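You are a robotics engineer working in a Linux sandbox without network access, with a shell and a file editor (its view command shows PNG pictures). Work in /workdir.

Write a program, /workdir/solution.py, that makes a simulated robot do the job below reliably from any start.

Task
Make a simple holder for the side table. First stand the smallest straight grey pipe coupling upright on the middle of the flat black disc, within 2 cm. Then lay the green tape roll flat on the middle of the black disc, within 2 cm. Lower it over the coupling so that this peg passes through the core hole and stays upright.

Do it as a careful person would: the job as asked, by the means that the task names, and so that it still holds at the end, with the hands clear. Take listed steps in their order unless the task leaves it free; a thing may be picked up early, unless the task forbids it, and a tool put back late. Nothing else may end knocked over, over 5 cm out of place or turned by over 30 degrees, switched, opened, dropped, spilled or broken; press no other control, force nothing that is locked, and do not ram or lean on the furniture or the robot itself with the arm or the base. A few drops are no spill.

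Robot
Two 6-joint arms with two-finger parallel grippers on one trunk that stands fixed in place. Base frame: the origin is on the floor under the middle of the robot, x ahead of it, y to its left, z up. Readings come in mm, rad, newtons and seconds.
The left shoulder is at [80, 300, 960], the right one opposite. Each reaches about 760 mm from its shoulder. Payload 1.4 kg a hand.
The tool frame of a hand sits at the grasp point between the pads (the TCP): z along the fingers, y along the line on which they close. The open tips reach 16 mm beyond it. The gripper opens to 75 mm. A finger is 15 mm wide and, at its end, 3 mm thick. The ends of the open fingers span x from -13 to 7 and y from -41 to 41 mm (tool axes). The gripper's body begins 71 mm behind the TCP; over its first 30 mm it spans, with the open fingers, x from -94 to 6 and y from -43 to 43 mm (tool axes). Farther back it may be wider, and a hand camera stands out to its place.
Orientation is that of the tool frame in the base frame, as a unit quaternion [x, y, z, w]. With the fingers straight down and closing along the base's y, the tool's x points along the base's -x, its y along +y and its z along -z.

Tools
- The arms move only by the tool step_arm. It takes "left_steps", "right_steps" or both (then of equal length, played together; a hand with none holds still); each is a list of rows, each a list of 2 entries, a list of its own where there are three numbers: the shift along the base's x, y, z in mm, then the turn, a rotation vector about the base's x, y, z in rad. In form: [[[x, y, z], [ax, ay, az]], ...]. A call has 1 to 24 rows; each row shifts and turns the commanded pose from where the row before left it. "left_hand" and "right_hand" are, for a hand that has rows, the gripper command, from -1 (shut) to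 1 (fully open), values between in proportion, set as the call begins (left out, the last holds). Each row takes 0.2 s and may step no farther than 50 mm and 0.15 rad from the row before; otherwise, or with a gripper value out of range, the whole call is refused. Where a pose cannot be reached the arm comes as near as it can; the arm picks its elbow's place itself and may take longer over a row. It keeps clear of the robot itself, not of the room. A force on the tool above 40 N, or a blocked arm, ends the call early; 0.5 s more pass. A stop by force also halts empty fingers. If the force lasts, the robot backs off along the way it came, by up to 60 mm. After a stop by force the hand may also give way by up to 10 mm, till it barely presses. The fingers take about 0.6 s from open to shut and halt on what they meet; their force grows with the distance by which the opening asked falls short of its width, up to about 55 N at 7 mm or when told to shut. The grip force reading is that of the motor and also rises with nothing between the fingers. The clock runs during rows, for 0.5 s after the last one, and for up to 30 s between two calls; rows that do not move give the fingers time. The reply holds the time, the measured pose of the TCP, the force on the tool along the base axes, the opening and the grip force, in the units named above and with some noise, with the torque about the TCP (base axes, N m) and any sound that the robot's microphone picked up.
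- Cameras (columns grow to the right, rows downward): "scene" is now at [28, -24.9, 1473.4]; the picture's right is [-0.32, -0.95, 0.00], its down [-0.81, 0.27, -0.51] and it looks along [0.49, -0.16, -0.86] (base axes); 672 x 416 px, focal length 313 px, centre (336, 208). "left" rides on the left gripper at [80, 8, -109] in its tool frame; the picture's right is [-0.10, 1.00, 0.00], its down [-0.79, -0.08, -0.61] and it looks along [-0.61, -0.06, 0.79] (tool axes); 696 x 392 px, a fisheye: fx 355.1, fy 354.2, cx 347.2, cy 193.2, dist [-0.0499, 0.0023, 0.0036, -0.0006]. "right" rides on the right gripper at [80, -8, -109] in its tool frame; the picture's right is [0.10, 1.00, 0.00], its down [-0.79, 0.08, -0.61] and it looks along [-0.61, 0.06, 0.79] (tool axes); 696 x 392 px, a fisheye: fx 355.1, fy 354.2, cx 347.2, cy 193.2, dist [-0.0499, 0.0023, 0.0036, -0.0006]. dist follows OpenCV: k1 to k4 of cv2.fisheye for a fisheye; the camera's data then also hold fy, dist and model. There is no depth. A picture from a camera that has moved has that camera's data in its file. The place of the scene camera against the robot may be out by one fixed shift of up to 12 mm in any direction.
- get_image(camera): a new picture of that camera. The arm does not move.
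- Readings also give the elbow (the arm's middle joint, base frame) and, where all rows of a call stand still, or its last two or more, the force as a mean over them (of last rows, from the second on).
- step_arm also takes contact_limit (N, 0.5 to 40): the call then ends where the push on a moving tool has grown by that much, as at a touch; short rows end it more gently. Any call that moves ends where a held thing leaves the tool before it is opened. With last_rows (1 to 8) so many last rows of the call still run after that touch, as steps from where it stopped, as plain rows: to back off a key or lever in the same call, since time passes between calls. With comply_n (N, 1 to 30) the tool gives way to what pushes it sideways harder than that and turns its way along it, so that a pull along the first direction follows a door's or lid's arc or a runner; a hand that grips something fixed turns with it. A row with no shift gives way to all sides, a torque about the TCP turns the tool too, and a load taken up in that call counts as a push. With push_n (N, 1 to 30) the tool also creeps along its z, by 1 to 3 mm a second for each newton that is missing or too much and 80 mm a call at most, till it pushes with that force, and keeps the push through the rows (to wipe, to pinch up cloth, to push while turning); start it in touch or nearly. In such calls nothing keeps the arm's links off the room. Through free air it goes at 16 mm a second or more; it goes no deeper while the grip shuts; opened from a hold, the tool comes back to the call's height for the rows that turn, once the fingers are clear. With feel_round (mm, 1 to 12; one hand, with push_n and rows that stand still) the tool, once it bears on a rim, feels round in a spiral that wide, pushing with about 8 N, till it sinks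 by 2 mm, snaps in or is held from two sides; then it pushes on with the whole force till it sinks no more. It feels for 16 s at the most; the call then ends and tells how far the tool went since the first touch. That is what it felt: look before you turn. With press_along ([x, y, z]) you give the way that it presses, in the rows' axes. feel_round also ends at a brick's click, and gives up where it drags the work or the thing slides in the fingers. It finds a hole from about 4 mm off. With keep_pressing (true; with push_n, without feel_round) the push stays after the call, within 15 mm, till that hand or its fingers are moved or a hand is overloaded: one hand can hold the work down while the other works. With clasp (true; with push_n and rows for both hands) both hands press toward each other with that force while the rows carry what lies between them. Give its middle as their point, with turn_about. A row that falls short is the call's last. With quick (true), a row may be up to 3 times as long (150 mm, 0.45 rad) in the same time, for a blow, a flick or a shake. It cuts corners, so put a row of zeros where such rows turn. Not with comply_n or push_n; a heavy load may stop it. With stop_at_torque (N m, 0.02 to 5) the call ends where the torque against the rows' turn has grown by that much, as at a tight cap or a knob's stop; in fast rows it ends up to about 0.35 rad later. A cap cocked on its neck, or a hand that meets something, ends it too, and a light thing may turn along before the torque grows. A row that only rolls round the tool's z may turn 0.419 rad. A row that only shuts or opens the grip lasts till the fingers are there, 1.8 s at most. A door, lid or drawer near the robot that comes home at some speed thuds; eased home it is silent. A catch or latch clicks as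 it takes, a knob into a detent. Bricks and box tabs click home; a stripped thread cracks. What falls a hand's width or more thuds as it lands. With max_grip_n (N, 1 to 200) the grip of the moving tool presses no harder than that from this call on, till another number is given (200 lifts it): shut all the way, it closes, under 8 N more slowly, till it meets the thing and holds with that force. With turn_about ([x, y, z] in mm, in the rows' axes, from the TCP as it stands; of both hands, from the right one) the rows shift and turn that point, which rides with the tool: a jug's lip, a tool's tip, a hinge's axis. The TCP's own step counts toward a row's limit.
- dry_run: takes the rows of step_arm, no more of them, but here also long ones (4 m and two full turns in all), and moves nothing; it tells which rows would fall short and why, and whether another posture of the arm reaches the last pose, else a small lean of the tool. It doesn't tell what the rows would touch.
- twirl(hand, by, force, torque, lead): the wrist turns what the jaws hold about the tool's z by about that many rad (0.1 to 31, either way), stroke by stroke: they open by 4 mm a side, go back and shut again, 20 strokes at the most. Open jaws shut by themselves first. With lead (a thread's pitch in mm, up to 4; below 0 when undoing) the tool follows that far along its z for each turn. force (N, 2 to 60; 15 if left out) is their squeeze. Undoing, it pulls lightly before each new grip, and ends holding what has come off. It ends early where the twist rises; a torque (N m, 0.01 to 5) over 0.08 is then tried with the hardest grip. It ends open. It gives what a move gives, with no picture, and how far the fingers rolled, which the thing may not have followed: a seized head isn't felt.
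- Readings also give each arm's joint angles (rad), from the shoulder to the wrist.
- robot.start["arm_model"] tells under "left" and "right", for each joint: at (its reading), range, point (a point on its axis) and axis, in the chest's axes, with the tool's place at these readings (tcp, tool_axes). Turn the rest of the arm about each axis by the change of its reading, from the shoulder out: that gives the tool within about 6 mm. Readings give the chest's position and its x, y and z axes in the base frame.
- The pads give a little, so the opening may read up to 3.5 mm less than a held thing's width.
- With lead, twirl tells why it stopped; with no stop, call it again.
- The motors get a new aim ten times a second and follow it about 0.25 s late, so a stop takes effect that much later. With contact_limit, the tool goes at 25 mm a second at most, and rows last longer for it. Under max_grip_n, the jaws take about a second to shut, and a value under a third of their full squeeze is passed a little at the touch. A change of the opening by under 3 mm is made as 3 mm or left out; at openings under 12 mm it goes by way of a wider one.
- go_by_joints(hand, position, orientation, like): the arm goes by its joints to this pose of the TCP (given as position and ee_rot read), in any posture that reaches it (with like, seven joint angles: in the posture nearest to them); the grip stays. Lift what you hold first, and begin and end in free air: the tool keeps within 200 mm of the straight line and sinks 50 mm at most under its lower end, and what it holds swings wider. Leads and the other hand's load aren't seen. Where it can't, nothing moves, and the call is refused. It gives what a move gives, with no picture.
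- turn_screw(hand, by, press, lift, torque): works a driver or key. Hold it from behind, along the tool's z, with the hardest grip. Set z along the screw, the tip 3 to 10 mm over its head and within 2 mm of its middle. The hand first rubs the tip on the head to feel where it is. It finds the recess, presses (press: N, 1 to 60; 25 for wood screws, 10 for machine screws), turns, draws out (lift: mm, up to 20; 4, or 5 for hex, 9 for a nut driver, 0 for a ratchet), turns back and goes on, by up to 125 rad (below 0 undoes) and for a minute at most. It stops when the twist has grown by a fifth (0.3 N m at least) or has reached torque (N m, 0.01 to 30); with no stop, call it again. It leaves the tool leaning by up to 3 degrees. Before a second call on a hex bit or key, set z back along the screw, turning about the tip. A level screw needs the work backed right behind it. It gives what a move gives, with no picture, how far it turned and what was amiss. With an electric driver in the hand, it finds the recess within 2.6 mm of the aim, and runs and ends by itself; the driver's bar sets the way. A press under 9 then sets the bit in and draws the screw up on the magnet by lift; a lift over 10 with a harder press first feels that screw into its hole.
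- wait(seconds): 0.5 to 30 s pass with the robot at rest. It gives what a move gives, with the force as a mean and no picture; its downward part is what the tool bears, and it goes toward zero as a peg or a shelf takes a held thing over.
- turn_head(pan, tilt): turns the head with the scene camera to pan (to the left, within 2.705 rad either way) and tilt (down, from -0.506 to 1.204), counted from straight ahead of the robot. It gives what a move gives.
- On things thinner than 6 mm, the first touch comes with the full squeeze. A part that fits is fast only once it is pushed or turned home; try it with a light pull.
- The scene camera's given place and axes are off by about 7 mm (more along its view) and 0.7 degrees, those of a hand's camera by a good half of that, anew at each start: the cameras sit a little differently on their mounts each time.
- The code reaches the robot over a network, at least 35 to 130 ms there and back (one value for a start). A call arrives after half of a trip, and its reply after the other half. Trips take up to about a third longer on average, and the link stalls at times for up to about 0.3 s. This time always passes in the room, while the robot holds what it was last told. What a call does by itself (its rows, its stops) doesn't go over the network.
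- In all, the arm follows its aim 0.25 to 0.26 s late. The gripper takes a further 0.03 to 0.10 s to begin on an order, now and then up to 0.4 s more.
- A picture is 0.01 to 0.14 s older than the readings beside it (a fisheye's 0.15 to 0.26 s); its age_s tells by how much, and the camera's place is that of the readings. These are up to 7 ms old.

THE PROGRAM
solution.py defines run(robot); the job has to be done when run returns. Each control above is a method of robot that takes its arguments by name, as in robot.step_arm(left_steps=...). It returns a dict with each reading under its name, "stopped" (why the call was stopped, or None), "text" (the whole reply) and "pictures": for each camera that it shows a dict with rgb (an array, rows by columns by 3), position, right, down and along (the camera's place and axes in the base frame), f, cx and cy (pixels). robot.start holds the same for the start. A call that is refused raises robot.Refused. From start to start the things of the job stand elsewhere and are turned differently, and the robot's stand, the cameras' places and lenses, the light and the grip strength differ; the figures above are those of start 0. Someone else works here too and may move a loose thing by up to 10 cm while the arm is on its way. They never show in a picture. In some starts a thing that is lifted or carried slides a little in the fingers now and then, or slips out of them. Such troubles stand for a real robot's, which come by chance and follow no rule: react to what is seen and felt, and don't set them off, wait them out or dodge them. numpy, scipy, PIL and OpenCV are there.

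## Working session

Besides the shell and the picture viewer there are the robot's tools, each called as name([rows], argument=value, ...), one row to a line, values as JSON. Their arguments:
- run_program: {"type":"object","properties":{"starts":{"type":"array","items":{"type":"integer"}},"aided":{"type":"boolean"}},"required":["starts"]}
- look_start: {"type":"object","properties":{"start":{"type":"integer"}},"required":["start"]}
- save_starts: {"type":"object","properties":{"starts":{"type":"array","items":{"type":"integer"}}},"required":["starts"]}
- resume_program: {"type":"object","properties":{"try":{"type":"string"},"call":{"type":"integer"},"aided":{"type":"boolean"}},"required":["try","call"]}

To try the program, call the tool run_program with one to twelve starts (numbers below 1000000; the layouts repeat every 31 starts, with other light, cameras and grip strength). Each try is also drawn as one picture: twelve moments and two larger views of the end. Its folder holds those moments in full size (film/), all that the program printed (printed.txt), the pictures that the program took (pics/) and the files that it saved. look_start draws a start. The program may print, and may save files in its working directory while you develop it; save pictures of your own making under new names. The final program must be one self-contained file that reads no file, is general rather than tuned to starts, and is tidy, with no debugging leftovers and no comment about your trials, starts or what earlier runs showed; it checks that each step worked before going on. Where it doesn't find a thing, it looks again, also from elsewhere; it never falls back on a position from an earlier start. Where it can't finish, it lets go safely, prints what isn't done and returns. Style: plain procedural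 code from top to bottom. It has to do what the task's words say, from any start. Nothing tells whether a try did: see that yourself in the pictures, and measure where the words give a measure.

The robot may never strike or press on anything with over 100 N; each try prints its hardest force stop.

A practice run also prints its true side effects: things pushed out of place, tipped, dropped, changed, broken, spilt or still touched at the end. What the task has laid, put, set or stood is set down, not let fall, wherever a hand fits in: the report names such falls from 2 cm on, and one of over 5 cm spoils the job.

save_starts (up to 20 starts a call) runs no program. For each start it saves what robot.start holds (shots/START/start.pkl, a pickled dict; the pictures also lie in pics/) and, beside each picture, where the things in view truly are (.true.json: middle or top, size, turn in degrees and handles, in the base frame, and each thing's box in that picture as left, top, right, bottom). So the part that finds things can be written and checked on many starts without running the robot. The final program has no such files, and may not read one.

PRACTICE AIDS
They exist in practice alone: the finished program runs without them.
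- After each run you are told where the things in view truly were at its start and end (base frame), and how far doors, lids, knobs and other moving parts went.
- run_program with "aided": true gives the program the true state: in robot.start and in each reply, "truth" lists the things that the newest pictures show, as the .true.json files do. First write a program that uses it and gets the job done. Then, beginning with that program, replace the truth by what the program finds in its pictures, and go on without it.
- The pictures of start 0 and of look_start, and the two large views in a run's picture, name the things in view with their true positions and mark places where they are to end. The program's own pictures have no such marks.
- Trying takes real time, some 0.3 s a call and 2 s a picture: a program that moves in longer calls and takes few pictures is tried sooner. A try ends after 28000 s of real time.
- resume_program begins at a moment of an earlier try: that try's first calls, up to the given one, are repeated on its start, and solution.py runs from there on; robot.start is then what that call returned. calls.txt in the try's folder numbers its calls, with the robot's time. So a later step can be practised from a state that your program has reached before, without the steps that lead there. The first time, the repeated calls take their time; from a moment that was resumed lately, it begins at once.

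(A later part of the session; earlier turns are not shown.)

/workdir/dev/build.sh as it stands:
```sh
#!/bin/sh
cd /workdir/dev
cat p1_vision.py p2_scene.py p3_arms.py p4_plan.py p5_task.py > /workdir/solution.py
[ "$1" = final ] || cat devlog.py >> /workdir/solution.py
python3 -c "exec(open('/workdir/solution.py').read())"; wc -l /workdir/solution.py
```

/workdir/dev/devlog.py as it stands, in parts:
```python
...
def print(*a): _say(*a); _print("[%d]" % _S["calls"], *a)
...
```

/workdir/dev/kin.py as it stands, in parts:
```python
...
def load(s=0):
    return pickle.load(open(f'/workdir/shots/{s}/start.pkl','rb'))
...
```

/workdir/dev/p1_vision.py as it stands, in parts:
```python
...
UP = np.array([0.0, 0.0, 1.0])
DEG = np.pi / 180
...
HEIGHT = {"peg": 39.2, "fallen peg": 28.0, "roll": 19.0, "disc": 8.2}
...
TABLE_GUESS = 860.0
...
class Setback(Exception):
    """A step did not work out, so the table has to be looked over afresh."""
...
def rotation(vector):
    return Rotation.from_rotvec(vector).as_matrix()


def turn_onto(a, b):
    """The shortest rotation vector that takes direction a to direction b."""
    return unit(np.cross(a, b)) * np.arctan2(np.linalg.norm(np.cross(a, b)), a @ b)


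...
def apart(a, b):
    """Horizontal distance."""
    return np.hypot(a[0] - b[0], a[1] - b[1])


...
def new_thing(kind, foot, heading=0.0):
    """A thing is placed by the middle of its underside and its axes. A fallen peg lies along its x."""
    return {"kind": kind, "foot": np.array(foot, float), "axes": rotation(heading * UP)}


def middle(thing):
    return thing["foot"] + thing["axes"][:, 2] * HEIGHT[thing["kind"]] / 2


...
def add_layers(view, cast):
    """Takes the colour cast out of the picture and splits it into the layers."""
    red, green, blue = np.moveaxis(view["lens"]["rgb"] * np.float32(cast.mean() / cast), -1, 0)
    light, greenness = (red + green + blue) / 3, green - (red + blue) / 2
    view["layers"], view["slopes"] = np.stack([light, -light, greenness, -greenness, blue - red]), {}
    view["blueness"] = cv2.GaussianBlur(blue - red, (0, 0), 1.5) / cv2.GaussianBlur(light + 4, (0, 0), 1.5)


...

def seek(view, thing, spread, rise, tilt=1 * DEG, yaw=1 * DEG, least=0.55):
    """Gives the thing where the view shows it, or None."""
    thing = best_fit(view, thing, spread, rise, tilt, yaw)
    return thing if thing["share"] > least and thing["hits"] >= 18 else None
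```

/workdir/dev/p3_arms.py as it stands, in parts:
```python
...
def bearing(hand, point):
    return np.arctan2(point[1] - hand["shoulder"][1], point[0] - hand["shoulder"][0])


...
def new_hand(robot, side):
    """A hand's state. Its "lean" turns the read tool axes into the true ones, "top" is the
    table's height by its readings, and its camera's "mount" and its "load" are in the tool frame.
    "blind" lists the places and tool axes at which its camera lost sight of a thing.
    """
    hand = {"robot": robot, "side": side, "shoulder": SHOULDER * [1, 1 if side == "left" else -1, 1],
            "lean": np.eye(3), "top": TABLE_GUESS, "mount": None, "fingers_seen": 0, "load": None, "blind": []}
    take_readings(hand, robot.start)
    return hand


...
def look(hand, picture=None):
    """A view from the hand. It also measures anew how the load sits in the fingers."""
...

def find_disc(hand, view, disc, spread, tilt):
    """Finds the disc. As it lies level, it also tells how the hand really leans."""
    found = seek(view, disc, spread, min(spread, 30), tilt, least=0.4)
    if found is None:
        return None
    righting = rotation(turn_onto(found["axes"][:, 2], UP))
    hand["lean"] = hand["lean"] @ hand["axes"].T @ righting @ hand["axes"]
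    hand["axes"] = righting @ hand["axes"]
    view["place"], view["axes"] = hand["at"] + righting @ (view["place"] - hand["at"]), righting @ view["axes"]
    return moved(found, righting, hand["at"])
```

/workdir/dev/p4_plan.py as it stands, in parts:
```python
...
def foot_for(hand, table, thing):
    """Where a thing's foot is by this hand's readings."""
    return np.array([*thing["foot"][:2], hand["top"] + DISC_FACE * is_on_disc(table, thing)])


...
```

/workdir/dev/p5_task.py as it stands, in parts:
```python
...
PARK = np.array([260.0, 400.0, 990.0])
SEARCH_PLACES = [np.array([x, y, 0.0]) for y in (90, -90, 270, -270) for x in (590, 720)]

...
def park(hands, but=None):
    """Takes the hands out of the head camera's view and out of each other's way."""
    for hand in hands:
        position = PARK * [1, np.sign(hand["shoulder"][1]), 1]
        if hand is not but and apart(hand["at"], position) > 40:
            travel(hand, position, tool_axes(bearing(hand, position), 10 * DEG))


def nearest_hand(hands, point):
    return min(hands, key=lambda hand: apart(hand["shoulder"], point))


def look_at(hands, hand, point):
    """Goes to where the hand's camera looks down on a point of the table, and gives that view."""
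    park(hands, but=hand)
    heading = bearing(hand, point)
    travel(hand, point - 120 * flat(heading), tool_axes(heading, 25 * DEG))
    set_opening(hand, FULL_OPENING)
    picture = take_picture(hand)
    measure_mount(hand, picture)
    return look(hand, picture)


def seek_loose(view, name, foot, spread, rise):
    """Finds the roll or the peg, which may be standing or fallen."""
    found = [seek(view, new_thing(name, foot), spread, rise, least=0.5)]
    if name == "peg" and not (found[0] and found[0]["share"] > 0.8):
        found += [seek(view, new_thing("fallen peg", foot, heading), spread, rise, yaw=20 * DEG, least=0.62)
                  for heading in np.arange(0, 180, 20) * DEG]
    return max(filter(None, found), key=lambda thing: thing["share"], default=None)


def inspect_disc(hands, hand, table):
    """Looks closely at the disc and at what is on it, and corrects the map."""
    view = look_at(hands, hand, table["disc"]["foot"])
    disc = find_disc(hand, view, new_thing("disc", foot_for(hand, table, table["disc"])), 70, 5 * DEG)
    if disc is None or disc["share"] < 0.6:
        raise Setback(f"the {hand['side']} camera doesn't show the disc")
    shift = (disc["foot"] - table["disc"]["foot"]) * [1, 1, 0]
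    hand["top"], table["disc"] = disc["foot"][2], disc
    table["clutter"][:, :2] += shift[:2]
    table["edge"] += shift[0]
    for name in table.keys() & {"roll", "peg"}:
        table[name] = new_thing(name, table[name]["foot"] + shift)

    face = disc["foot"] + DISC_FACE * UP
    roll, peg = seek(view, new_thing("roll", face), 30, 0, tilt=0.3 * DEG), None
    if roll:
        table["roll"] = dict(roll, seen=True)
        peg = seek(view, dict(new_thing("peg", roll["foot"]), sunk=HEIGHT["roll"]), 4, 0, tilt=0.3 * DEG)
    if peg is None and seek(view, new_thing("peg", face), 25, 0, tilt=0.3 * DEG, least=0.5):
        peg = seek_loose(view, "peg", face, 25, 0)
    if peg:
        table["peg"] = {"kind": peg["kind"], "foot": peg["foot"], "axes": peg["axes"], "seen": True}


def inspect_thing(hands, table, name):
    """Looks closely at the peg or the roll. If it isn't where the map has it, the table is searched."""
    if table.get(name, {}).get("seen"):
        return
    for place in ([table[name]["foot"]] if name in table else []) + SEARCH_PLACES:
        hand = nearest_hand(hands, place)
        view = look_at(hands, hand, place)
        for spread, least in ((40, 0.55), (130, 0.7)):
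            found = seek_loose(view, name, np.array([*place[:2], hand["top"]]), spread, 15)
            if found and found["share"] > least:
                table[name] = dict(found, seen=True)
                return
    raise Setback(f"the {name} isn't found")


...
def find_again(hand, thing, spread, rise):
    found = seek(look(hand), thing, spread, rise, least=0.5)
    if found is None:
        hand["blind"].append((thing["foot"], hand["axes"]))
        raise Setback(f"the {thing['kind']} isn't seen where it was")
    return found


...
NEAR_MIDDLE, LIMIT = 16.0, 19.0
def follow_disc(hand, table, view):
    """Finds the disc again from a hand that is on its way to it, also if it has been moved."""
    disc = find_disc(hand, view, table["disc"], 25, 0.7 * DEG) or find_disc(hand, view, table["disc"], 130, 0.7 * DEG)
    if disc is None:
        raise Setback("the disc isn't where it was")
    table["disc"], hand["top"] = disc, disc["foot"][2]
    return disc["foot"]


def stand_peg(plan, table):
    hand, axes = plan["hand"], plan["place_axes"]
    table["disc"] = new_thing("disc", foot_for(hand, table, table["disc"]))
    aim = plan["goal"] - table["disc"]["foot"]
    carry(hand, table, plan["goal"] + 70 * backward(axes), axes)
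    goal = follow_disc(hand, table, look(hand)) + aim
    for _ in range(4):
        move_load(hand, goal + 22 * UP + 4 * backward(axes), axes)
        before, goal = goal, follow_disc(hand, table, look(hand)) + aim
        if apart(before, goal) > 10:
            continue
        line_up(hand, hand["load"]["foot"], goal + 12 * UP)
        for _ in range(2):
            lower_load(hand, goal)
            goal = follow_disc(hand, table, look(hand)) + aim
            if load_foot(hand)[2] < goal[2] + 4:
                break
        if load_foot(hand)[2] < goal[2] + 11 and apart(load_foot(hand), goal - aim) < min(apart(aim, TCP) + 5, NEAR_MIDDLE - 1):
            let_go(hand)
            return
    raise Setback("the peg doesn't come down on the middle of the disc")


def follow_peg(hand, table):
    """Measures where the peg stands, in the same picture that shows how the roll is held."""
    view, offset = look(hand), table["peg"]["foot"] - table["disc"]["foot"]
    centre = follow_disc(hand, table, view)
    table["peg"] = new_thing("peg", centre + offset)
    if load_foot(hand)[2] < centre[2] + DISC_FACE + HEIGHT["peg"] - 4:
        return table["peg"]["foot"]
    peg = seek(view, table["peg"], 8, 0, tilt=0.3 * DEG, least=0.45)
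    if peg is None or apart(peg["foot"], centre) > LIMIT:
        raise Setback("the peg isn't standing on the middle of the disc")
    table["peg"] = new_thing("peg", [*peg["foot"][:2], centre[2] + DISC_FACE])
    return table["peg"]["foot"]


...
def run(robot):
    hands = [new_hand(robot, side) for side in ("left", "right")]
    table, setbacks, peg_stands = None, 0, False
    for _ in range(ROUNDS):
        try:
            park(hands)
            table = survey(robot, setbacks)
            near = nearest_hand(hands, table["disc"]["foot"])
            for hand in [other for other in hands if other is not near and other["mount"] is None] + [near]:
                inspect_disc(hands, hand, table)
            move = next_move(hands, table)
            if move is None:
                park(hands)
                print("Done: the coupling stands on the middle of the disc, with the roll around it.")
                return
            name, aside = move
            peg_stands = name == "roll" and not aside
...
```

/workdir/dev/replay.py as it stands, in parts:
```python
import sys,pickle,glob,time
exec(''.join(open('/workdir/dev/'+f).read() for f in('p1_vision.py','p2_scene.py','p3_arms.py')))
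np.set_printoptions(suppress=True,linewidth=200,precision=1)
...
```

```bash
cd /workdir/dev; python3 - <<'E'
def sub(f,old,new):
    s=open(f).read(); assert s.count(old)==1,(f,old,s.count(old)); open(f,'w').write(s.replace(old,new))
sub('p1_vision.py','''def seek(view, thing, spread, rise, tilt=1 * DEG, yaw=1 * DEG, least=0.55):''','''def seek(view, thing, spread, rise, tilt=1 * DEG, yaw=1 * DEG, least=0.5):''')
sub('p1_vision.py','thing["hits"] >= 18','thing["hits"] >= 16')
sub('p3_arms.py','''def find_disc(hand, view, disc, spread, tilt):
    """Finds the disc. As it lies level, it also tells how the hand really leans."""
    found = seek(view, disc, spread, min(spread, 30), tilt, least=0.4)
    if found is None:
        return None
    righting = rotation(turn_onto(found["axes"][:, 2], UP))
    hand["lean"] = hand["lean"] @ hand["axes"].T @ righting @ hand["axes"]
    hand["axes"] = righting @ hand["axes"]
''','''def find_disc(hand, view, disc, spread, rise, tilt, least=0.4):
    """Finds the disc. As it lies level, it also tells how the hand really leans."""
    found = seek(view, new_thing("disc", disc["foot"]), spread, rise, tilt, least=least)
    if found is None:
        return None
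    righting = rotation(turn_onto(found["axes"][:, 2], UP))
    hand["lean"] = Rotation.from_matrix(hand["lean"] @ hand["axes"].T @ righting @ hand["axes"]).as_matrix()
    hand["axes"] = righting @ hand["axes"]
''')
sub('p3_arms.py','''            "lean": np.eye(3), "top": TABLE_GUESS, "mount": None, "fingers_seen": 0, "load": None, "blind": []}''',
'''            "lean": np.eye(3), "top": TABLE_GUESS, "levelled": False, "mount": None, "fingers_seen": 0,
            "load": None, "blind": []}''')
sub('p5_task.py','''def look_at(hands, hand, point):
    """Goes to where the hand's camera looks down on a point of the table, and gives that view."""
    park(hands, but=hand)
    heading = bearing(hand, point)
''','''def look_at(hands, hand, point, swing):
    """Goes to where the hand's camera looks down on a point of the table, and gives that view."""
    park(hands, but=hand)
    heading = bearing(hand, point) + swing
''')
sub('p5_task.py','''SEARCH_PLACES =''','''VIEW_SWINGS = np.array([0, 30, -30]) * DEG
SEARCH_PLACES =''')
sub('p5_task.py','''def seek_loose(view, name, foot, spread, rise):
    """Finds the roll or the peg, which may be standing or fallen."""
    found = [seek(view, new_thing(name, foot), spread, rise, least=0.5)]
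    if name == "peg" and not (found[0] and found[0]["share"] > 0.8):
        found += [seek(view, new_thing("fallen peg", foot, heading), spread, rise, yaw=20 * DEG, least=0.62)
''','''def seek_loose(view, name, foot, spread, rise, tilt):
    """Finds the roll or the peg, which may be standing or fallen."""
    found = [seek(view, new_thing(name, foot), spread, rise, tilt)]
    if name == "peg" and not (found[0] and found[0]["share"] > 0.8):
        found += [seek(view, new_thing("fallen peg", foot, heading), spread, rise, tilt, 20 * DEG, least=0.62)
''')
sub('p5_task.py','''    view = look_at(hands, hand, table["disc"]["foot"])
    disc = find_disc(hand, view, new_thing("disc", foot_for(hand, table, table["disc"])), 70, 5 * DEG)
    if disc is None or disc["share"] < 0.6:
        raise Setback(f"the {hand['side']} camera doesn't show the disc")
    shift = (disc["foot"] - table["disc"]["foot"]) * [1, 1, 0]
    hand["top"], table["disc"] = disc["foot"][2], disc
''','''    table["disc"] = new_thing("disc", foot_for(hand, table, table["disc"]))
    for swing in VIEW_SWINGS:
        view = look_at(hands, hand, table["disc"]["foot"], swing)
        disc = find_disc(hand, view, table["disc"], 80, 65, 5 * DEG, least=0.6)
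        if disc:
            break
    else:
        raise Setback(f"the {hand['side']} camera doesn't show the disc")
    shift = (disc["foot"] - table["disc"]["foot"]) * [1, 1, 0]
    hand["top"], hand["levelled"], table["disc"] = disc["foot"][2], True, disc
''')
sub('p5_task.py','''        peg = seek(view, dict(new_thing("peg", roll["foot"]), sunk=HEIGHT["roll"]), 4, 0, tilt=0.3 * DEG)
    if peg is None and seek(view, new_thing("peg", face), 25, 0, tilt=0.3 * DEG, least=0.5):
        peg = seek_loose(view, "peg", face, 25, 0)
''','''        peg = seek(view, dict(new_thing("peg", roll["foot"]), sunk=True), 4, 0, tilt=0.3 * DEG)
    if peg is None and seek(view, new_thing("peg", face), 25, 0, tilt=0.3 * DEG, least=0.45):
        peg = seek_loose(view, "peg", face, 25, 0, 1 * DEG)
''')
sub('p5_task.py','''    for place in ([table[name]["foot"]] if name in table else []) + SEARCH_PLACES:
        hand = nearest_hand(hands, place)
        view = look_at(hands, hand, place)
        for spread, least in ((40, 0.55), (130, 0.7)):
            found = seek_loose(view, name, np.array([*place[:2], hand["top"]]), spread, 15)
            if found and found["share"] > least:
''','''    looks = [(table[name]["foot"], swing) for swing in VIEW_SWINGS if name in table]
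    for place, swing in looks + [(place, 0) for place in SEARCH_PLACES]:
        hand = nearest_hand(hands, place)
        view = look_at(hands, hand, place, swing)
        for spread, rise, least in ((50, 35, 0.55), (130, 15, 0.7)):
            found = seek_loose(view, name, np.array([*place[:2], hand["top"]]), spread, rise, 3 * DEG)
            if found and found["share"] > least:
''')
sub('p5_task.py','found = seek(look(hand), thing, spread, rise, least=0.5)','found = seek(look(hand), thing, spread, rise)')
sub('p5_task.py','''    disc = find_disc(hand, view, table["disc"], 25, 0.7 * DEG) or find_disc(hand, view, table["disc"], 130, 0.7 * DEG)
    if disc is None:
        raise Setback("the disc isn't where it was")
    table["disc"], hand["top"] = disc, disc["foot"][2]
    return disc["foot"]
''','''    for spread in (25, 130):
        disc = find_disc(hand, view, table["disc"], spread, 25, 0.7 * DEG)
        if disc:
            table["disc"], hand["top"] = disc, disc["foot"][2]
            return disc["foot"]
    raise Setback("the disc isn't where it was")
''')
sub('p5_task.py','''    peg = seek(view, table["peg"], 8, 0, tilt=0.3 * DEG, least=0.45)
    if peg is None or apart(peg["foot"], centre) > LIMIT:
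        raise Setback("the peg isn't standing on the middle of the disc")
''','''    peg = seek(view, table["peg"], 8, 0, tilt=0.3 * DEG, least=0.4)
    if peg is None or apart(peg["foot"], centre) > LIMIT:
        hand["blind"].append((table["peg"]["foot"], hand["axes"]))
        raise Setback("the peg isn't seen standing on the middle of the disc")
''')
sub('p5_task.py','if other is not near and other["mount"] is None]','if other is not near and not other["levelled"]]')
E
./build.sh; cat > t_loose.py <<'E'
# all logged close looks for a loose thing, with the wider first search: look for false finds
import sys
exec(open('/workdir/dev/replay.py').read().split("if __name__")[0])
exec(open('/workdir/dev/p5_task.py').read().split("def inspect_disc")[0])
pos=[];neg=[]
for run in sorted(glob.glob('/workdir/runs/008*')+glob.glob('/workdir/runs/01[012]*'))[int(sys.argv[1])::2]:
    for n,ss in pickle.load(open(run+'/log.pkl','rb'))['seeks']:
        s=ss[0]
        if s['args'][:2]!=(40,15) or abs(s['view']['axes']@s['view']['axes'].T-np.eye(3)).max()>1e-3 or ('24' in run[-2:] and n>30): continue
        add_layers(s['view'],s['cast']);name=s['thing']['kind']
        t=seek_loose(s['view'],name,s['thing']['foot'],50,35,3*DEG);tr=s['truth']
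        there=tr and apart(tr['centre'],s['thing']['foot'])<50
        if t is None:
            if there: print('MISS',run[14:],n,name)
            continue
        e=np.linalg.norm(middle(t)-tr['centre']) if tr else 999
        wrong=e>45 or (t['kind']=='fallen peg')!=(45<tr['tilt']<135)
        if wrong or t['share']<.7: print('WRONG' if wrong else 'weak',run[14:],n,t['kind'],'%.2f'%t['share'],'err %.0f'%e,flush=True)
        pos.append(t['share'])
print(len(pos))
E
python3 t_loose.py 0 > /tmp/a.txt & python3 t_loose.py 1 > /tmp/b.txt; wait; cat /tmp/a.txt /tmp/b.txt
```

```text
1240 /workdir/solution.py
weak 010_start13 8 fallen peg 0.69 err 6
weak 010_start13 13 fallen peg 0.68 err 6
weak 010_start13 17 fallen peg 0.64 err 6
54
52
```

run_program(starts=[24,30,41,42,43,44,45,46,47,48,49,50], aided=true)

```text
start 24: the program ran to its end; ended at 432 s after 345 calls; force stops 0; side effects: none; picture: runs/013_start24/film.png
truly, at the start (base frame, mm): pipe coupling middle [556.0, 324.0, 880.0], turned 146.0 degrees; reactor disc middle [606.0, 187.0, 863.0], turned 8.0 degrees; insulating tape middle [687.0, -56.0, 869.0], turned 7.0 degrees; thread tape middle [773.0, -200.0, 868.0], turned -180.0 degrees; pipe coupling middle [691.0, 729.0, 892.0], turned -176.0 degrees
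truly, at the end (base frame, mm): pipe coupling middle [609.0, 189.0, 886.0], turned 140.0 degrees; reactor disc middle [606.0, 187.0, 863.0], turned 8.0 degrees; insulating tape middle [610.0, 190.0, 876.0], turned 38.0 degrees
[19] PLAN left stand peg cost 0.0 tilt 38 [560. 325.] -> [607. 183.]
[28] Setback: the peg isn't seen where it was.
[40] PLAN left stand peg cost 0.0 tilt 38 [642. 323.] -> [607. 184.]
[105] Setback: the peg isn't seen in the fingers.
[143] PLAN left stand peg cost 0.0 tilt 38 [653. 325.] -> [608. 183.]
[205] PLAN right shift roll cost 0.8 tilt 50 [689. -53.] -> [539. -50.]
[269] PLAN left thread roll cost 0.0 tilt 40 [555. -49.] -> [611. 185.]
[345] Done: the coupling stands on the middle of the disc, with the roll around it.
[345] cpu 52 pics 57

start 30: the program ran to its end; ended at 212 s after 166 calls; force stops 0; side effects: none; picture: runs/013_start30/film.png
truly, at the start (base frame, mm): pipe coupling middle [661.0, 253.0, 880.0], turned 8.0 degrees; reactor disc middle [558.0, -5.0, 863.0], turned -118.0 degrees; insulating tape middle [592.0, -253.0, 869.0], turned -127.0 degrees; thread tape middle [761.0, -250.0, 868.0], turned -180.0 degrees
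truly, at the end (base frame, mm): pipe coupling middle [563.0, -4.0, 886.0], turned -26.0 degrees; reactor disc middle [558.0, -5.0, 863.0], turned -118.0 degrees; insulating tape middle [564.0, -4.0, 876.0], turned -101.0 degrees
[20] PLAN left stand peg cost 0.0 tilt 40 [661. 257.] -> [559.  -9.]
[80] PLAN right thread roll cost 0.0 tilt 38 [ 592. -265.] -> [562. -11.]
[166] Done: the coupling stands on the middle of the disc, with the roll around it.
[166] cpu 25 pics 29

start 41: the program ran to its end; ended at 315 s after 235 calls; force stops 0; side effects: none; picture: runs/013_start41/film.png
truly, at the start (base frame, mm): pipe coupling middle [587.0, 255.0, 880.0], turned -156.0 degrees; reactor disc middle [647.0, 79.0, 863.0], turned 119.0 degrees; insulating tape middle [681.0, -161.0, 869.0], turned -17.0 degrees; thread tape middle [708.0, -250.0, 868.0], turned -180.0 degrees
truly, at the end (base frame, mm): pipe coupling middle [649.0, 77.0, 886.0], turned -172.0 degrees; reactor disc middle [647.0, 79.0, 863.0], turned 119.0 degrees; insulating tape middle [649.0, 78.0, 876.0], turned 25.0 degrees
[19] PLAN left stand peg cost 0.3 tilt 46 [586. 254.] -> [646.  74.]
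[28] Setback: the peg isn't seen where it was.
[40] PLAN left stand peg cost 1.3 tilt 46 [648. 197.] -> [646.  75.]
[97] PLAN right shift roll cost 2.5 tilt 48 [ 683. -167.] -> [ 577. -100.]
[160] PLAN left thread roll cost 0.9 tilt 52 [ 586. -100.] -> [648.  72.]
[235] Done: the coupling stands on the middle of the disc, with the roll around it.
[235] cpu 39 pics 43

start 42: the program ran to its end; ended at 208 s after 153 calls; force stops 0; side effects: none; picture: runs/013_start42/film.png
truly, at the start (base frame, mm): pipe coupling middle [523.0, 45.0, 880.0], turned 102.0 degrees; reactor disc middle [747.0, -164.0, 863.0], turned -150.0 degrees; insulating tape middle [520.0, -214.0, 869.0], turned 156.0 degrees; thread tape middle [730.0, -387.0, 868.0], turned -180.0 degrees; parts tray middle [720.0, 570.0, 915.0], turned -177.0 degrees; pipe elbow middle [786.0, 495.0, 883.0], turned -167.0 degrees
truly, at the end (base frame, mm): pipe coupling middle [737.0, -166.0, 886.0], turned 77.0 degrees; reactor disc middle [747.0, -164.0, 863.0], turned -150.0 degrees; insulating tape middle [737.0, -166.0, 876.0], turned 155.0 degrees
[20] PLAN right stand peg cost 1.9 tilt 58 [524.  54.] -> [ 738. -161.]
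[76] PLAN right thread roll cost 2.6 tilt 58 [ 521. -212.] -> [ 737. -163.]
[153] Done: the coupling stands on the middle of the disc, with the roll around it.
[153] cpu 21 pics 29

start 43: the program ran to its end; ended at 233 s after 169 calls; force stops 0; side effects: none; picture: runs/013_start43/film.png
truly, at the start (base frame, mm): pipe coupling middle [670.0, 65.0, 880.0], turned -141.0 degrees; reactor disc middle [572.0, -112.0, 863.0], turned -111.0 degrees; insulating tape middle [559.0, -329.0, 869.0], turned -175.0 degrees; thread tape middle [730.0, -446.0, 868.0], turned -180.0 degrees
truly, at the end (base frame, mm): pipe coupling middle [572.0, -112.0, 886.0], turned -157.0 degrees; reactor disc middle [572.0, -112.0, 863.0], turned -111.0 degrees; insulating tape middle [571.0, -111.0, 876.0], turned -150.0 degrees
[20] PLAN left stand peg cost 1.2 tilt 54 [671.  60.] -> [ 575. -111.]
[89] PLAN right thread roll cost 0.0 tilt 38 [ 560. -335.] -> [ 570. -119.]
[169] Done: the coupling stands on the middle of the disc, with the roll around it.
[169] cpu 37 pics 32

start 44: the program ran to its end; ended at 422 s after 316 calls; force stops 0; side effects: none; picture: runs/013_start44/film.png
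truly, at the start (base frame, mm): pipe coupling middle [531.0, 155.0, 880.0], turned -125.0 degrees; reactor disc middle [732.0, 94.0, 863.0], turned -108.0 degrees; insulating tape middle [572.0, -263.0, 869.0], turned -118.0 degrees; thread tape middle [730.0, -250.0, 868.0], turned -180.0 degrees; parts tray middle [720.0, 520.0, 915.0], turned -177.0 degrees; pipe elbow middle [786.0, 445.0, 883.0], turned -167.0 degrees
truly, at the end (base frame, mm): pipe coupling middle [727.0, 96.0, 886.0], turned -123.0 degrees; reactor disc middle [732.0, 94.0, 863.0], turned -108.0 degrees; insulating tape middle [726.0, 95.0, 876.0], turned -90.0 degrees
[19] PLAN left stand peg cost 2.4 tilt 60 [533. 157.] -> [724.  99.]
[28] Setback: the peg isn't seen where it was.
[40] PLAN left stand peg cost 2.4 tilt 60 [571. 197.] -> [724.  99.]
[96] PLAN right shift roll cost 4.4 tilt 38 [ 572. -269.] -> [ 532. -150.]
[158] PLAN left thread roll cost 4.7 tilt 58 [ 540. -156.] -> [724.  96.]
[201] Setback: the left hand was stopped: stopped in row 5 (left hand): the held thing left the tool; the commanded pose is now the measured one.
[219] PLAN left thread roll cost 8.1 tilt 56 [636. 102.] -> [724.  96.]
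[316] Done: the coupling stands on the middle of the disc, with the roll around it.
[316] cpu 50 pics 58

start 45: the program ran to its end; ended at 274 s after 185 calls; force stops 0; side effects: none; picture: runs/013_start45/film.png
truly, at the start (base frame, mm): pipe coupling middle [649.0, 377.0, 880.0], turned 166.0 degrees; reactor disc middle [741.0, 180.0, 863.0], turned -167.0 degrees; insulating tape middle [603.0, -3.0, 869.0], turned -150.0 degrees; thread tape middle [730.0, -61.0, 868.0], turned -180.0 degrees
truly, at the end (base frame, mm): pipe coupling middle [736.0, 181.0, 886.0], turned 154.0 degrees; reactor disc middle [741.0, 180.0, 863.0], turned -167.0 degrees; insulating tape middle [738.0, 182.0, 876.0], turned -129.0 degrees
[19] PLAN left stand peg cost 3.8 tilt 60 [649. 378.] -> [736. 185.]
[77] PLAN left thread roll cost 11.4 tilt 56 [601.  -4.] -> [738. 185.]
[86] Setback: the roll isn't seen where it was.
[100] PLAN left thread roll cost 11.6 tilt 56 [601. -95.] -> [737. 183.]
[185] Done: the coupling stands on the middle of the disc, with the roll around it.
[185] cpu 35 pics 33

start 46: the program ran to its end; ended at 241 s after 179 calls; force stops 0; side effects: none; picture: runs/013_start46/film.png
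truly, at the start (base frame, mm): pipe coupling middle [604.0, 56.0, 880.0], turned -7.0 degrees; reactor disc middle [706.0, -108.0, 863.0], turned -139.0 degrees; insulating tape middle [686.0, -353.0, 869.0], turned -154.0 degrees; thread tape middle [780.0, -384.0, 868.0], turned -180.0 degrees
truly, at the end (base frame, mm): pipe coupling middle [705.0, -109.0, 886.0], turned -24.0 degrees; reactor disc middle [706.0, -108.0, 863.0], turned -139.0 degrees; insulating tape middle [704.0, -110.0, 876.0], turned -133.0 degrees
[20] PLAN right stand peg cost 2.4 tilt 60 [606.  55.] -> [ 706. -111.]
[81] PLAN right thread roll cost 5.5 tilt 56 [ 689. -353.] -> [ 706. -112.]
[179] Done: the coupling stands on the middle of the disc, with the roll around it.
[179] cpu 23 pics 31

start 47: the program ran to its end; ended at 242 s after 177 calls; force stops 0; side effects: none; picture: runs/013_start47/film.png
truly, at the start (base frame, mm): pipe coupling middle [532.0, 168.0, 880.0], turned -66.0 degrees; reactor disc middle [685.0, 73.0, 863.0], turned -95.0 degrees; insulating tape middle [572.0, -81.0, 869.0], turned -134.0 degrees; thread tape middle [683.0, -250.0, 868.0], turned -180.0 degrees
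truly, at the end (base frame, mm): pipe coupling middle [687.0, 72.0, 886.0], turned -81.0 degrees; reactor disc middle [685.0, 73.0, 863.0], turned -95.0 degrees; insulating tape middle [685.0, 72.0, 876.0], turned -133.0 degrees
[19] PLAN left stand peg cost 1.8 tilt 58 [533. 174.] -> [687.  78.]
[80] PLAN left thread roll cost 3.7 tilt 58 [573. -80.] -> [688.  75.]
[177] Done: the coupling stands on the middle of the disc, with the roll around it.
[177] cpu 25 pics 31

start 48: the program ran to its end; ended at 222 s after 170 calls; force stops 0; side effects: none; picture: runs/013_start48/film.png
truly, at the start (base frame, mm): pipe coupling middle [592.0, 325.0, 880.0], turned 16.0 degrees; reactor disc middle [643.0, 150.0, 863.0], turned 83.0 degrees; insulating tape middle [555.0, -111.0, 869.0], turned -127.0 degrees; thread tape middle [730.0, -151.0, 868.0], turned -180.0 degrees
truly, at the end (base frame, mm): pipe coupling middle [646.0, 147.0, 886.0], turned -9.0 degrees; reactor disc middle [643.0, 150.0, 863.0], turned 83.0 degrees; insulating tape middle [646.0, 146.0, 876.0], turned -103.0 degrees
[19] PLAN left stand peg cost 0.0 tilt 40 [593. 324.] -> [643. 141.]
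[85] PLAN left thread roll cost 0.3 tilt 46 [ 557. -110.] -> [645. 138.]
[170] Done: the coupling stands on the middle of the disc, with the roll around it.
[170] cpu 24 pics 31

start 49: the program ran to its end; ended at 274 s after 228 calls; force stops 0; side effects: none; picture: runs/013_start49/film.png
truly, at the start (base frame, mm): pipe coupling middle [544.0, 145.0, 880.0], turned -34.0 degrees; reactor disc middle [735.0, 75.0, 863.0], turned -3.0 degrees; insulating tape middle [563.0, -114.0, 869.0], turned -12.0 degrees; thread tape middle [772.0, -200.0, 868.0], turned -180.0 degrees
truly, at the end (base frame, mm): pipe coupling middle [726.0, 82.0, 886.0], turned -24.0 degrees; reactor disc middle [735.0, 75.0, 863.0], turned -3.0 degrees; insulating tape middle [727.0, 81.0, 876.0], turned -4.0 degrees
[19] PLAN left stand peg cost 2.8 tilt 62 [543. 135.] -> [721.  65.]
[80] PLAN left thread roll cost 7.5 tilt 58 [ 564. -110.] -> [725.  71.]
[228] Done: the coupling stands on the middle of the disc, with the roll around it.
[228] cpu 28 pics 33

start 50: the program ran to its end; ended at 215 s after 164 calls; force stops 0; side effects: none; picture: runs/013_start50/film.png
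truly, at the start (base frame, mm): pipe coupling middle [573.0, 409.0, 880.0], turned -57.0 degrees; reactor disc middle [575.0, 172.0, 863.0], turned 174.0 degrees; insulating tape middle [516.0, 33.0, 869.0], turned -91.0 degrees; thread tape middle [730.0, -120.0, 868.0], turned -180.0 degrees
truly, at the end (base frame, mm): pipe coupling middle [578.0, 171.0, 886.0], turned -83.0 degrees; reactor disc middle [575.0, 172.0, 863.0], turned 174.0 degrees; insulating tape middle [576.0, 172.0, 876.0], turned -74.0 degrees
[19] PLAN left stand peg cost 0.0 tilt 38 [573. 414.] -> [577. 170.]
[82] PLAN left thread roll cost 0.2 tilt 38 [516.  28.] -> [579. 170.]
[164] Done: the coupling stands on the middle of the disc, with the roll around it.
[164] cpu 25 pics 29
```

```bash
cd /workdir/runs; grep -B42 "Setback: the peg isn't seen in the fingers" 013_start24/dev.txt | cut -c1-170 | tail -44; grep -A12 "Setback: the peg isn't seen in the fingers" 013_start24/dev.txt | cut -c1-170
```

```text
  pic 16 disc foot [607.  183.7 863.6] moved [-0.4  0.2  0.1] lean [-0.1  0.3] share 0.81 56 err [ 1.  -3.3  4.7] tilt 0
line_up call 69
    70 t99 l cmd [ 3.9 -1.   0. ]  at [601.2, 182.1, 928.8] F [-1.  1. -1.] g 30.8 
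    71 t100 l cmd [ 1.7 -0.5  0. ]  at [602.4, 181.8, 929.0] F [-6.  2. -2.] g 30.8 
    72 t101 l cmd [ 0.9 -0.3  0. ]  at [602.9, 181.4, 929.3] F [-7.  2. -1.] g 30.8 
lower call 72
    73 t102 l cmd [ 0.4 -0.  -3. ]  at [602.9, 181.8, 926.9] F [-9.  2. -2.] g 30.8 
    74 t103 l cmd [ 0.5 -0.3 -3. ]  at [603.2, 181.4, 923.9] F [-5.  1.  0.] g 30.8 
    75 t104 l cmd [ 0.3 -0.  -3. ]  at [604.8, 180.8, 924.2] F [-2.  0.  2.] g 30.8 
    76 t104 l cmd [-0.7  0.3 -3. ]  at [605.0, 180.5, 920.3] F [ 2. -0.  2.] g 30.8 
    77 t105 l cmd [-0.9  0.5 -3. ]  at [603.4, 181.3, 915.3] F [ 2. -1.  1.] g 30.8 
    78 t106 l cmd [ 0.1  0.  -3. ]  at [604.8, 181.1, 915.2] F [-0.  0.  2.] g 30.8 
    79 t107 l cmd [-0.8  0.2 -3. ]  at [603.4, 181.1, 911.1] F [1. 0. 1.] g 30.8 
    80 t107 l cmd [ 0.1  0.2 -3. ]  at [603.3, 181.1, 909.1] F [1. 1. 1.] g 30.8 
    81 t108 l cmd [ 0.  0. -3.]  at [604.2, 180.7, 907.7] F [-0.  0.  2.] g 30.8 
    82 t109 l cmd [ 0.  0. -3.]  at [605.3, 180.4, 907.7] F [ 0. -0.  2.] g 30.8 
    83 t110 l cmd [ 0.  0. -3.]  at [606.3, 179.9, 907.4] F [-2.  1.  2.] g 30.8 
  pic 17 peg foot [613.4 182.7 870.3] moved [ 2.6  0.5 -1.7] lean [ 8.4 -3. ] share 0.60 53 err [ 3.4 -3.2  1.7] tilt 9
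  load in tool [19.8 -0.2 32.4] [-63.9  -3.7 -76.8] slack 76 tilt 41.4
  pic 17 disc foot [608.2 183.7 863.2] moved [ 0.9 -0.  -0.4] lean [ 0.  -0.3] share 0.76 61 err [ 1.1 -3.3  4.3] tilt 0
    86 t113 l cmd [-7.4  7.4 21.2] [-8.3  2.8 -0.3] at [596.1, 187.7, 906.6] F [-0.  0. -3.] g 30.8 
    87 t114 l cmd [ 2.9 -0.4 22.1] [-1.2 -1.9  0.3] at [597.5, 187.5, 927.4] F [ 8. -3. -1.] g 30.8 
  pic 18 peg foot [599.7 184.8 890.5] moved [-2.5 -0.1  0.8] lean [-4.8  3.9] share 0.49 35 err [3.1 0.5 4. ] tilt 1
  load in tool [21.1 -0.9 30.2] [-66.9   6.  -74.1] slack 72 tilt 39.3
  pic 18 disc foot [609.1 185.7 865.5] moved [1.1 2.  2.2] lean [-0.1 -0.1] share 0.83 65 err [ 3.1 -1.2  6.6] tilt 0
line_up call 89
    90 t117 l cmd [6.5 0.7 0. ]  at [603.8, 187.7, 939.1] F [-12.   1.  -2.] g 30.8 
    91 t118 l cmd [1.5 0.8 0. ]  at [605.0, 188.6, 939.7] F [-6.  0. -2.] g 30.8 
lower call 91
    92 t119 l cmd [ 0.5  0.1 -3. ]  at [605.5, 189.3, 936.9] F [-5.  0. -0.] g 30.8 
    93 t120 l cmd [ 0.3 -0.3 -3. ]  at [606.3, 188.9, 935.4] F [-3.  0.  1.] g 30.8 
    94 t120 l cmd [-0.1 -0.  -3. ]  at [607.9, 188.9, 935.7] F [ 0. -0.  1.] g 30.8 
    95 t121 l cmd [-1.3 -0.  -3. ]  at [606.7, 188.4, 931.1] F [-2.  1.  1.] g 30.8 
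    96 t122 l cmd [-0.5  0.3 -3. ]  at [606.2, 189.3, 927.3] F [ 1. -1.  2.] g 30.8 
    97 t123 l cmd [-0.2 -0.3 -3. ]  at [605.7, 189.0, 925.2] F [ 1. -0.  1.] g 30.8 
    98 t124 l cmd [ 0.1 -0.1 -3. ]  at [606.2, 189.0, 922.9] F [-1.  1.  2.] g 30.8 
    99 t124 l cmd [-0.2 -0.1 -3. ]  at [606.3, 188.2, 920.4] F [0. 1. 1.] g 30.8 
    100 t125 l cmd [-0.2  0.4 -3. ]  at [605.9, 188.9, 917.5] F [-0.  0.  1.] g 30.8 
    101 t126 l cmd [ 0. -0. -3.]  at [606.4, 188.9, 914.4] F [ 0. -0.  2.] g 30.8 
    102 t126 l cmd [-0.3 -0.  -3. ]  at [605.7, 189.0, 910.8] F [-2.  1.  1.] g 30.8 
    103 t127 l cmd [ 0.  0. -3.]  at [606.0, 189.0, 908.5] F [ 5. -2.  2.] g 30.8 
  pic 19 peg foot [612.1 185.1 870.5] moved [ 3. -1. -1.] lean [-7.2 -0.6] share 0.44 39 err [3.9 0.6 0.9] tilt 3
Setback: the peg isn't seen in the fingers.
Setback: the peg isn't seen in the fingers.
recover call 105
    107 t132 l cmd [-1.6 -3.3  9.9] [ 5.2 -2.5 -0. ] at [605.1, 187.1, 907.1] F [ 3. -2.  0.] g 30.8 
    108 t133 l cmd [-0.2 -1.2 10.7]  at [600.0, 187.1, 908.2] F [-0.  0. -2.] g 30.8 
    109 t134 l cmd [ 3.  -1.1  6.7] [ 0.2 -2.3 -0.4] at [606.0, 185.0, 922.9] F [ 6. -2. -0.] g 30.8 
    110 t136 l cmd [ 0.   0.  77.5]  at [606.7, 185.2, 998.1] F [-2.  1. -3.] g 30.8 
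    111 t138 l cmd [  3.8 137.4   2.3] [-3.1  5.4 14.5] at [608.7, 321.6, 1012.9] F [-7. -1. -4.] g 30.8 
    112 t139 l cmd [ 27.2   0.8 -88.2] [ 3.  -2.8  0.6] at [635.1, 323.9, 929.8] F [-0.  0.  1.] g 30.8 
    113 t140 l cmd [ 0.7 -1.  -5.1]  at [636.8, 321.9, 923.5] F [1. 0. 2.] g 30.8 
lower call 114
    115 t143 l cmd [ 0.  0. -3.]  at [637.4, 321.9, 921.1] F [1. 0. 2.] g 30.8 
    116 t144 l cmd [-0.5 -0.  -3. ]  at [636.4, 321.4, 916.8] F [-0.  0.  2.] g 30.8 
    117 t144 l cmd [ 0.2  0.3 -3. ]  at [638.0, 321.7, 914.4] F [0. 1. 1.] g 30.8 
```

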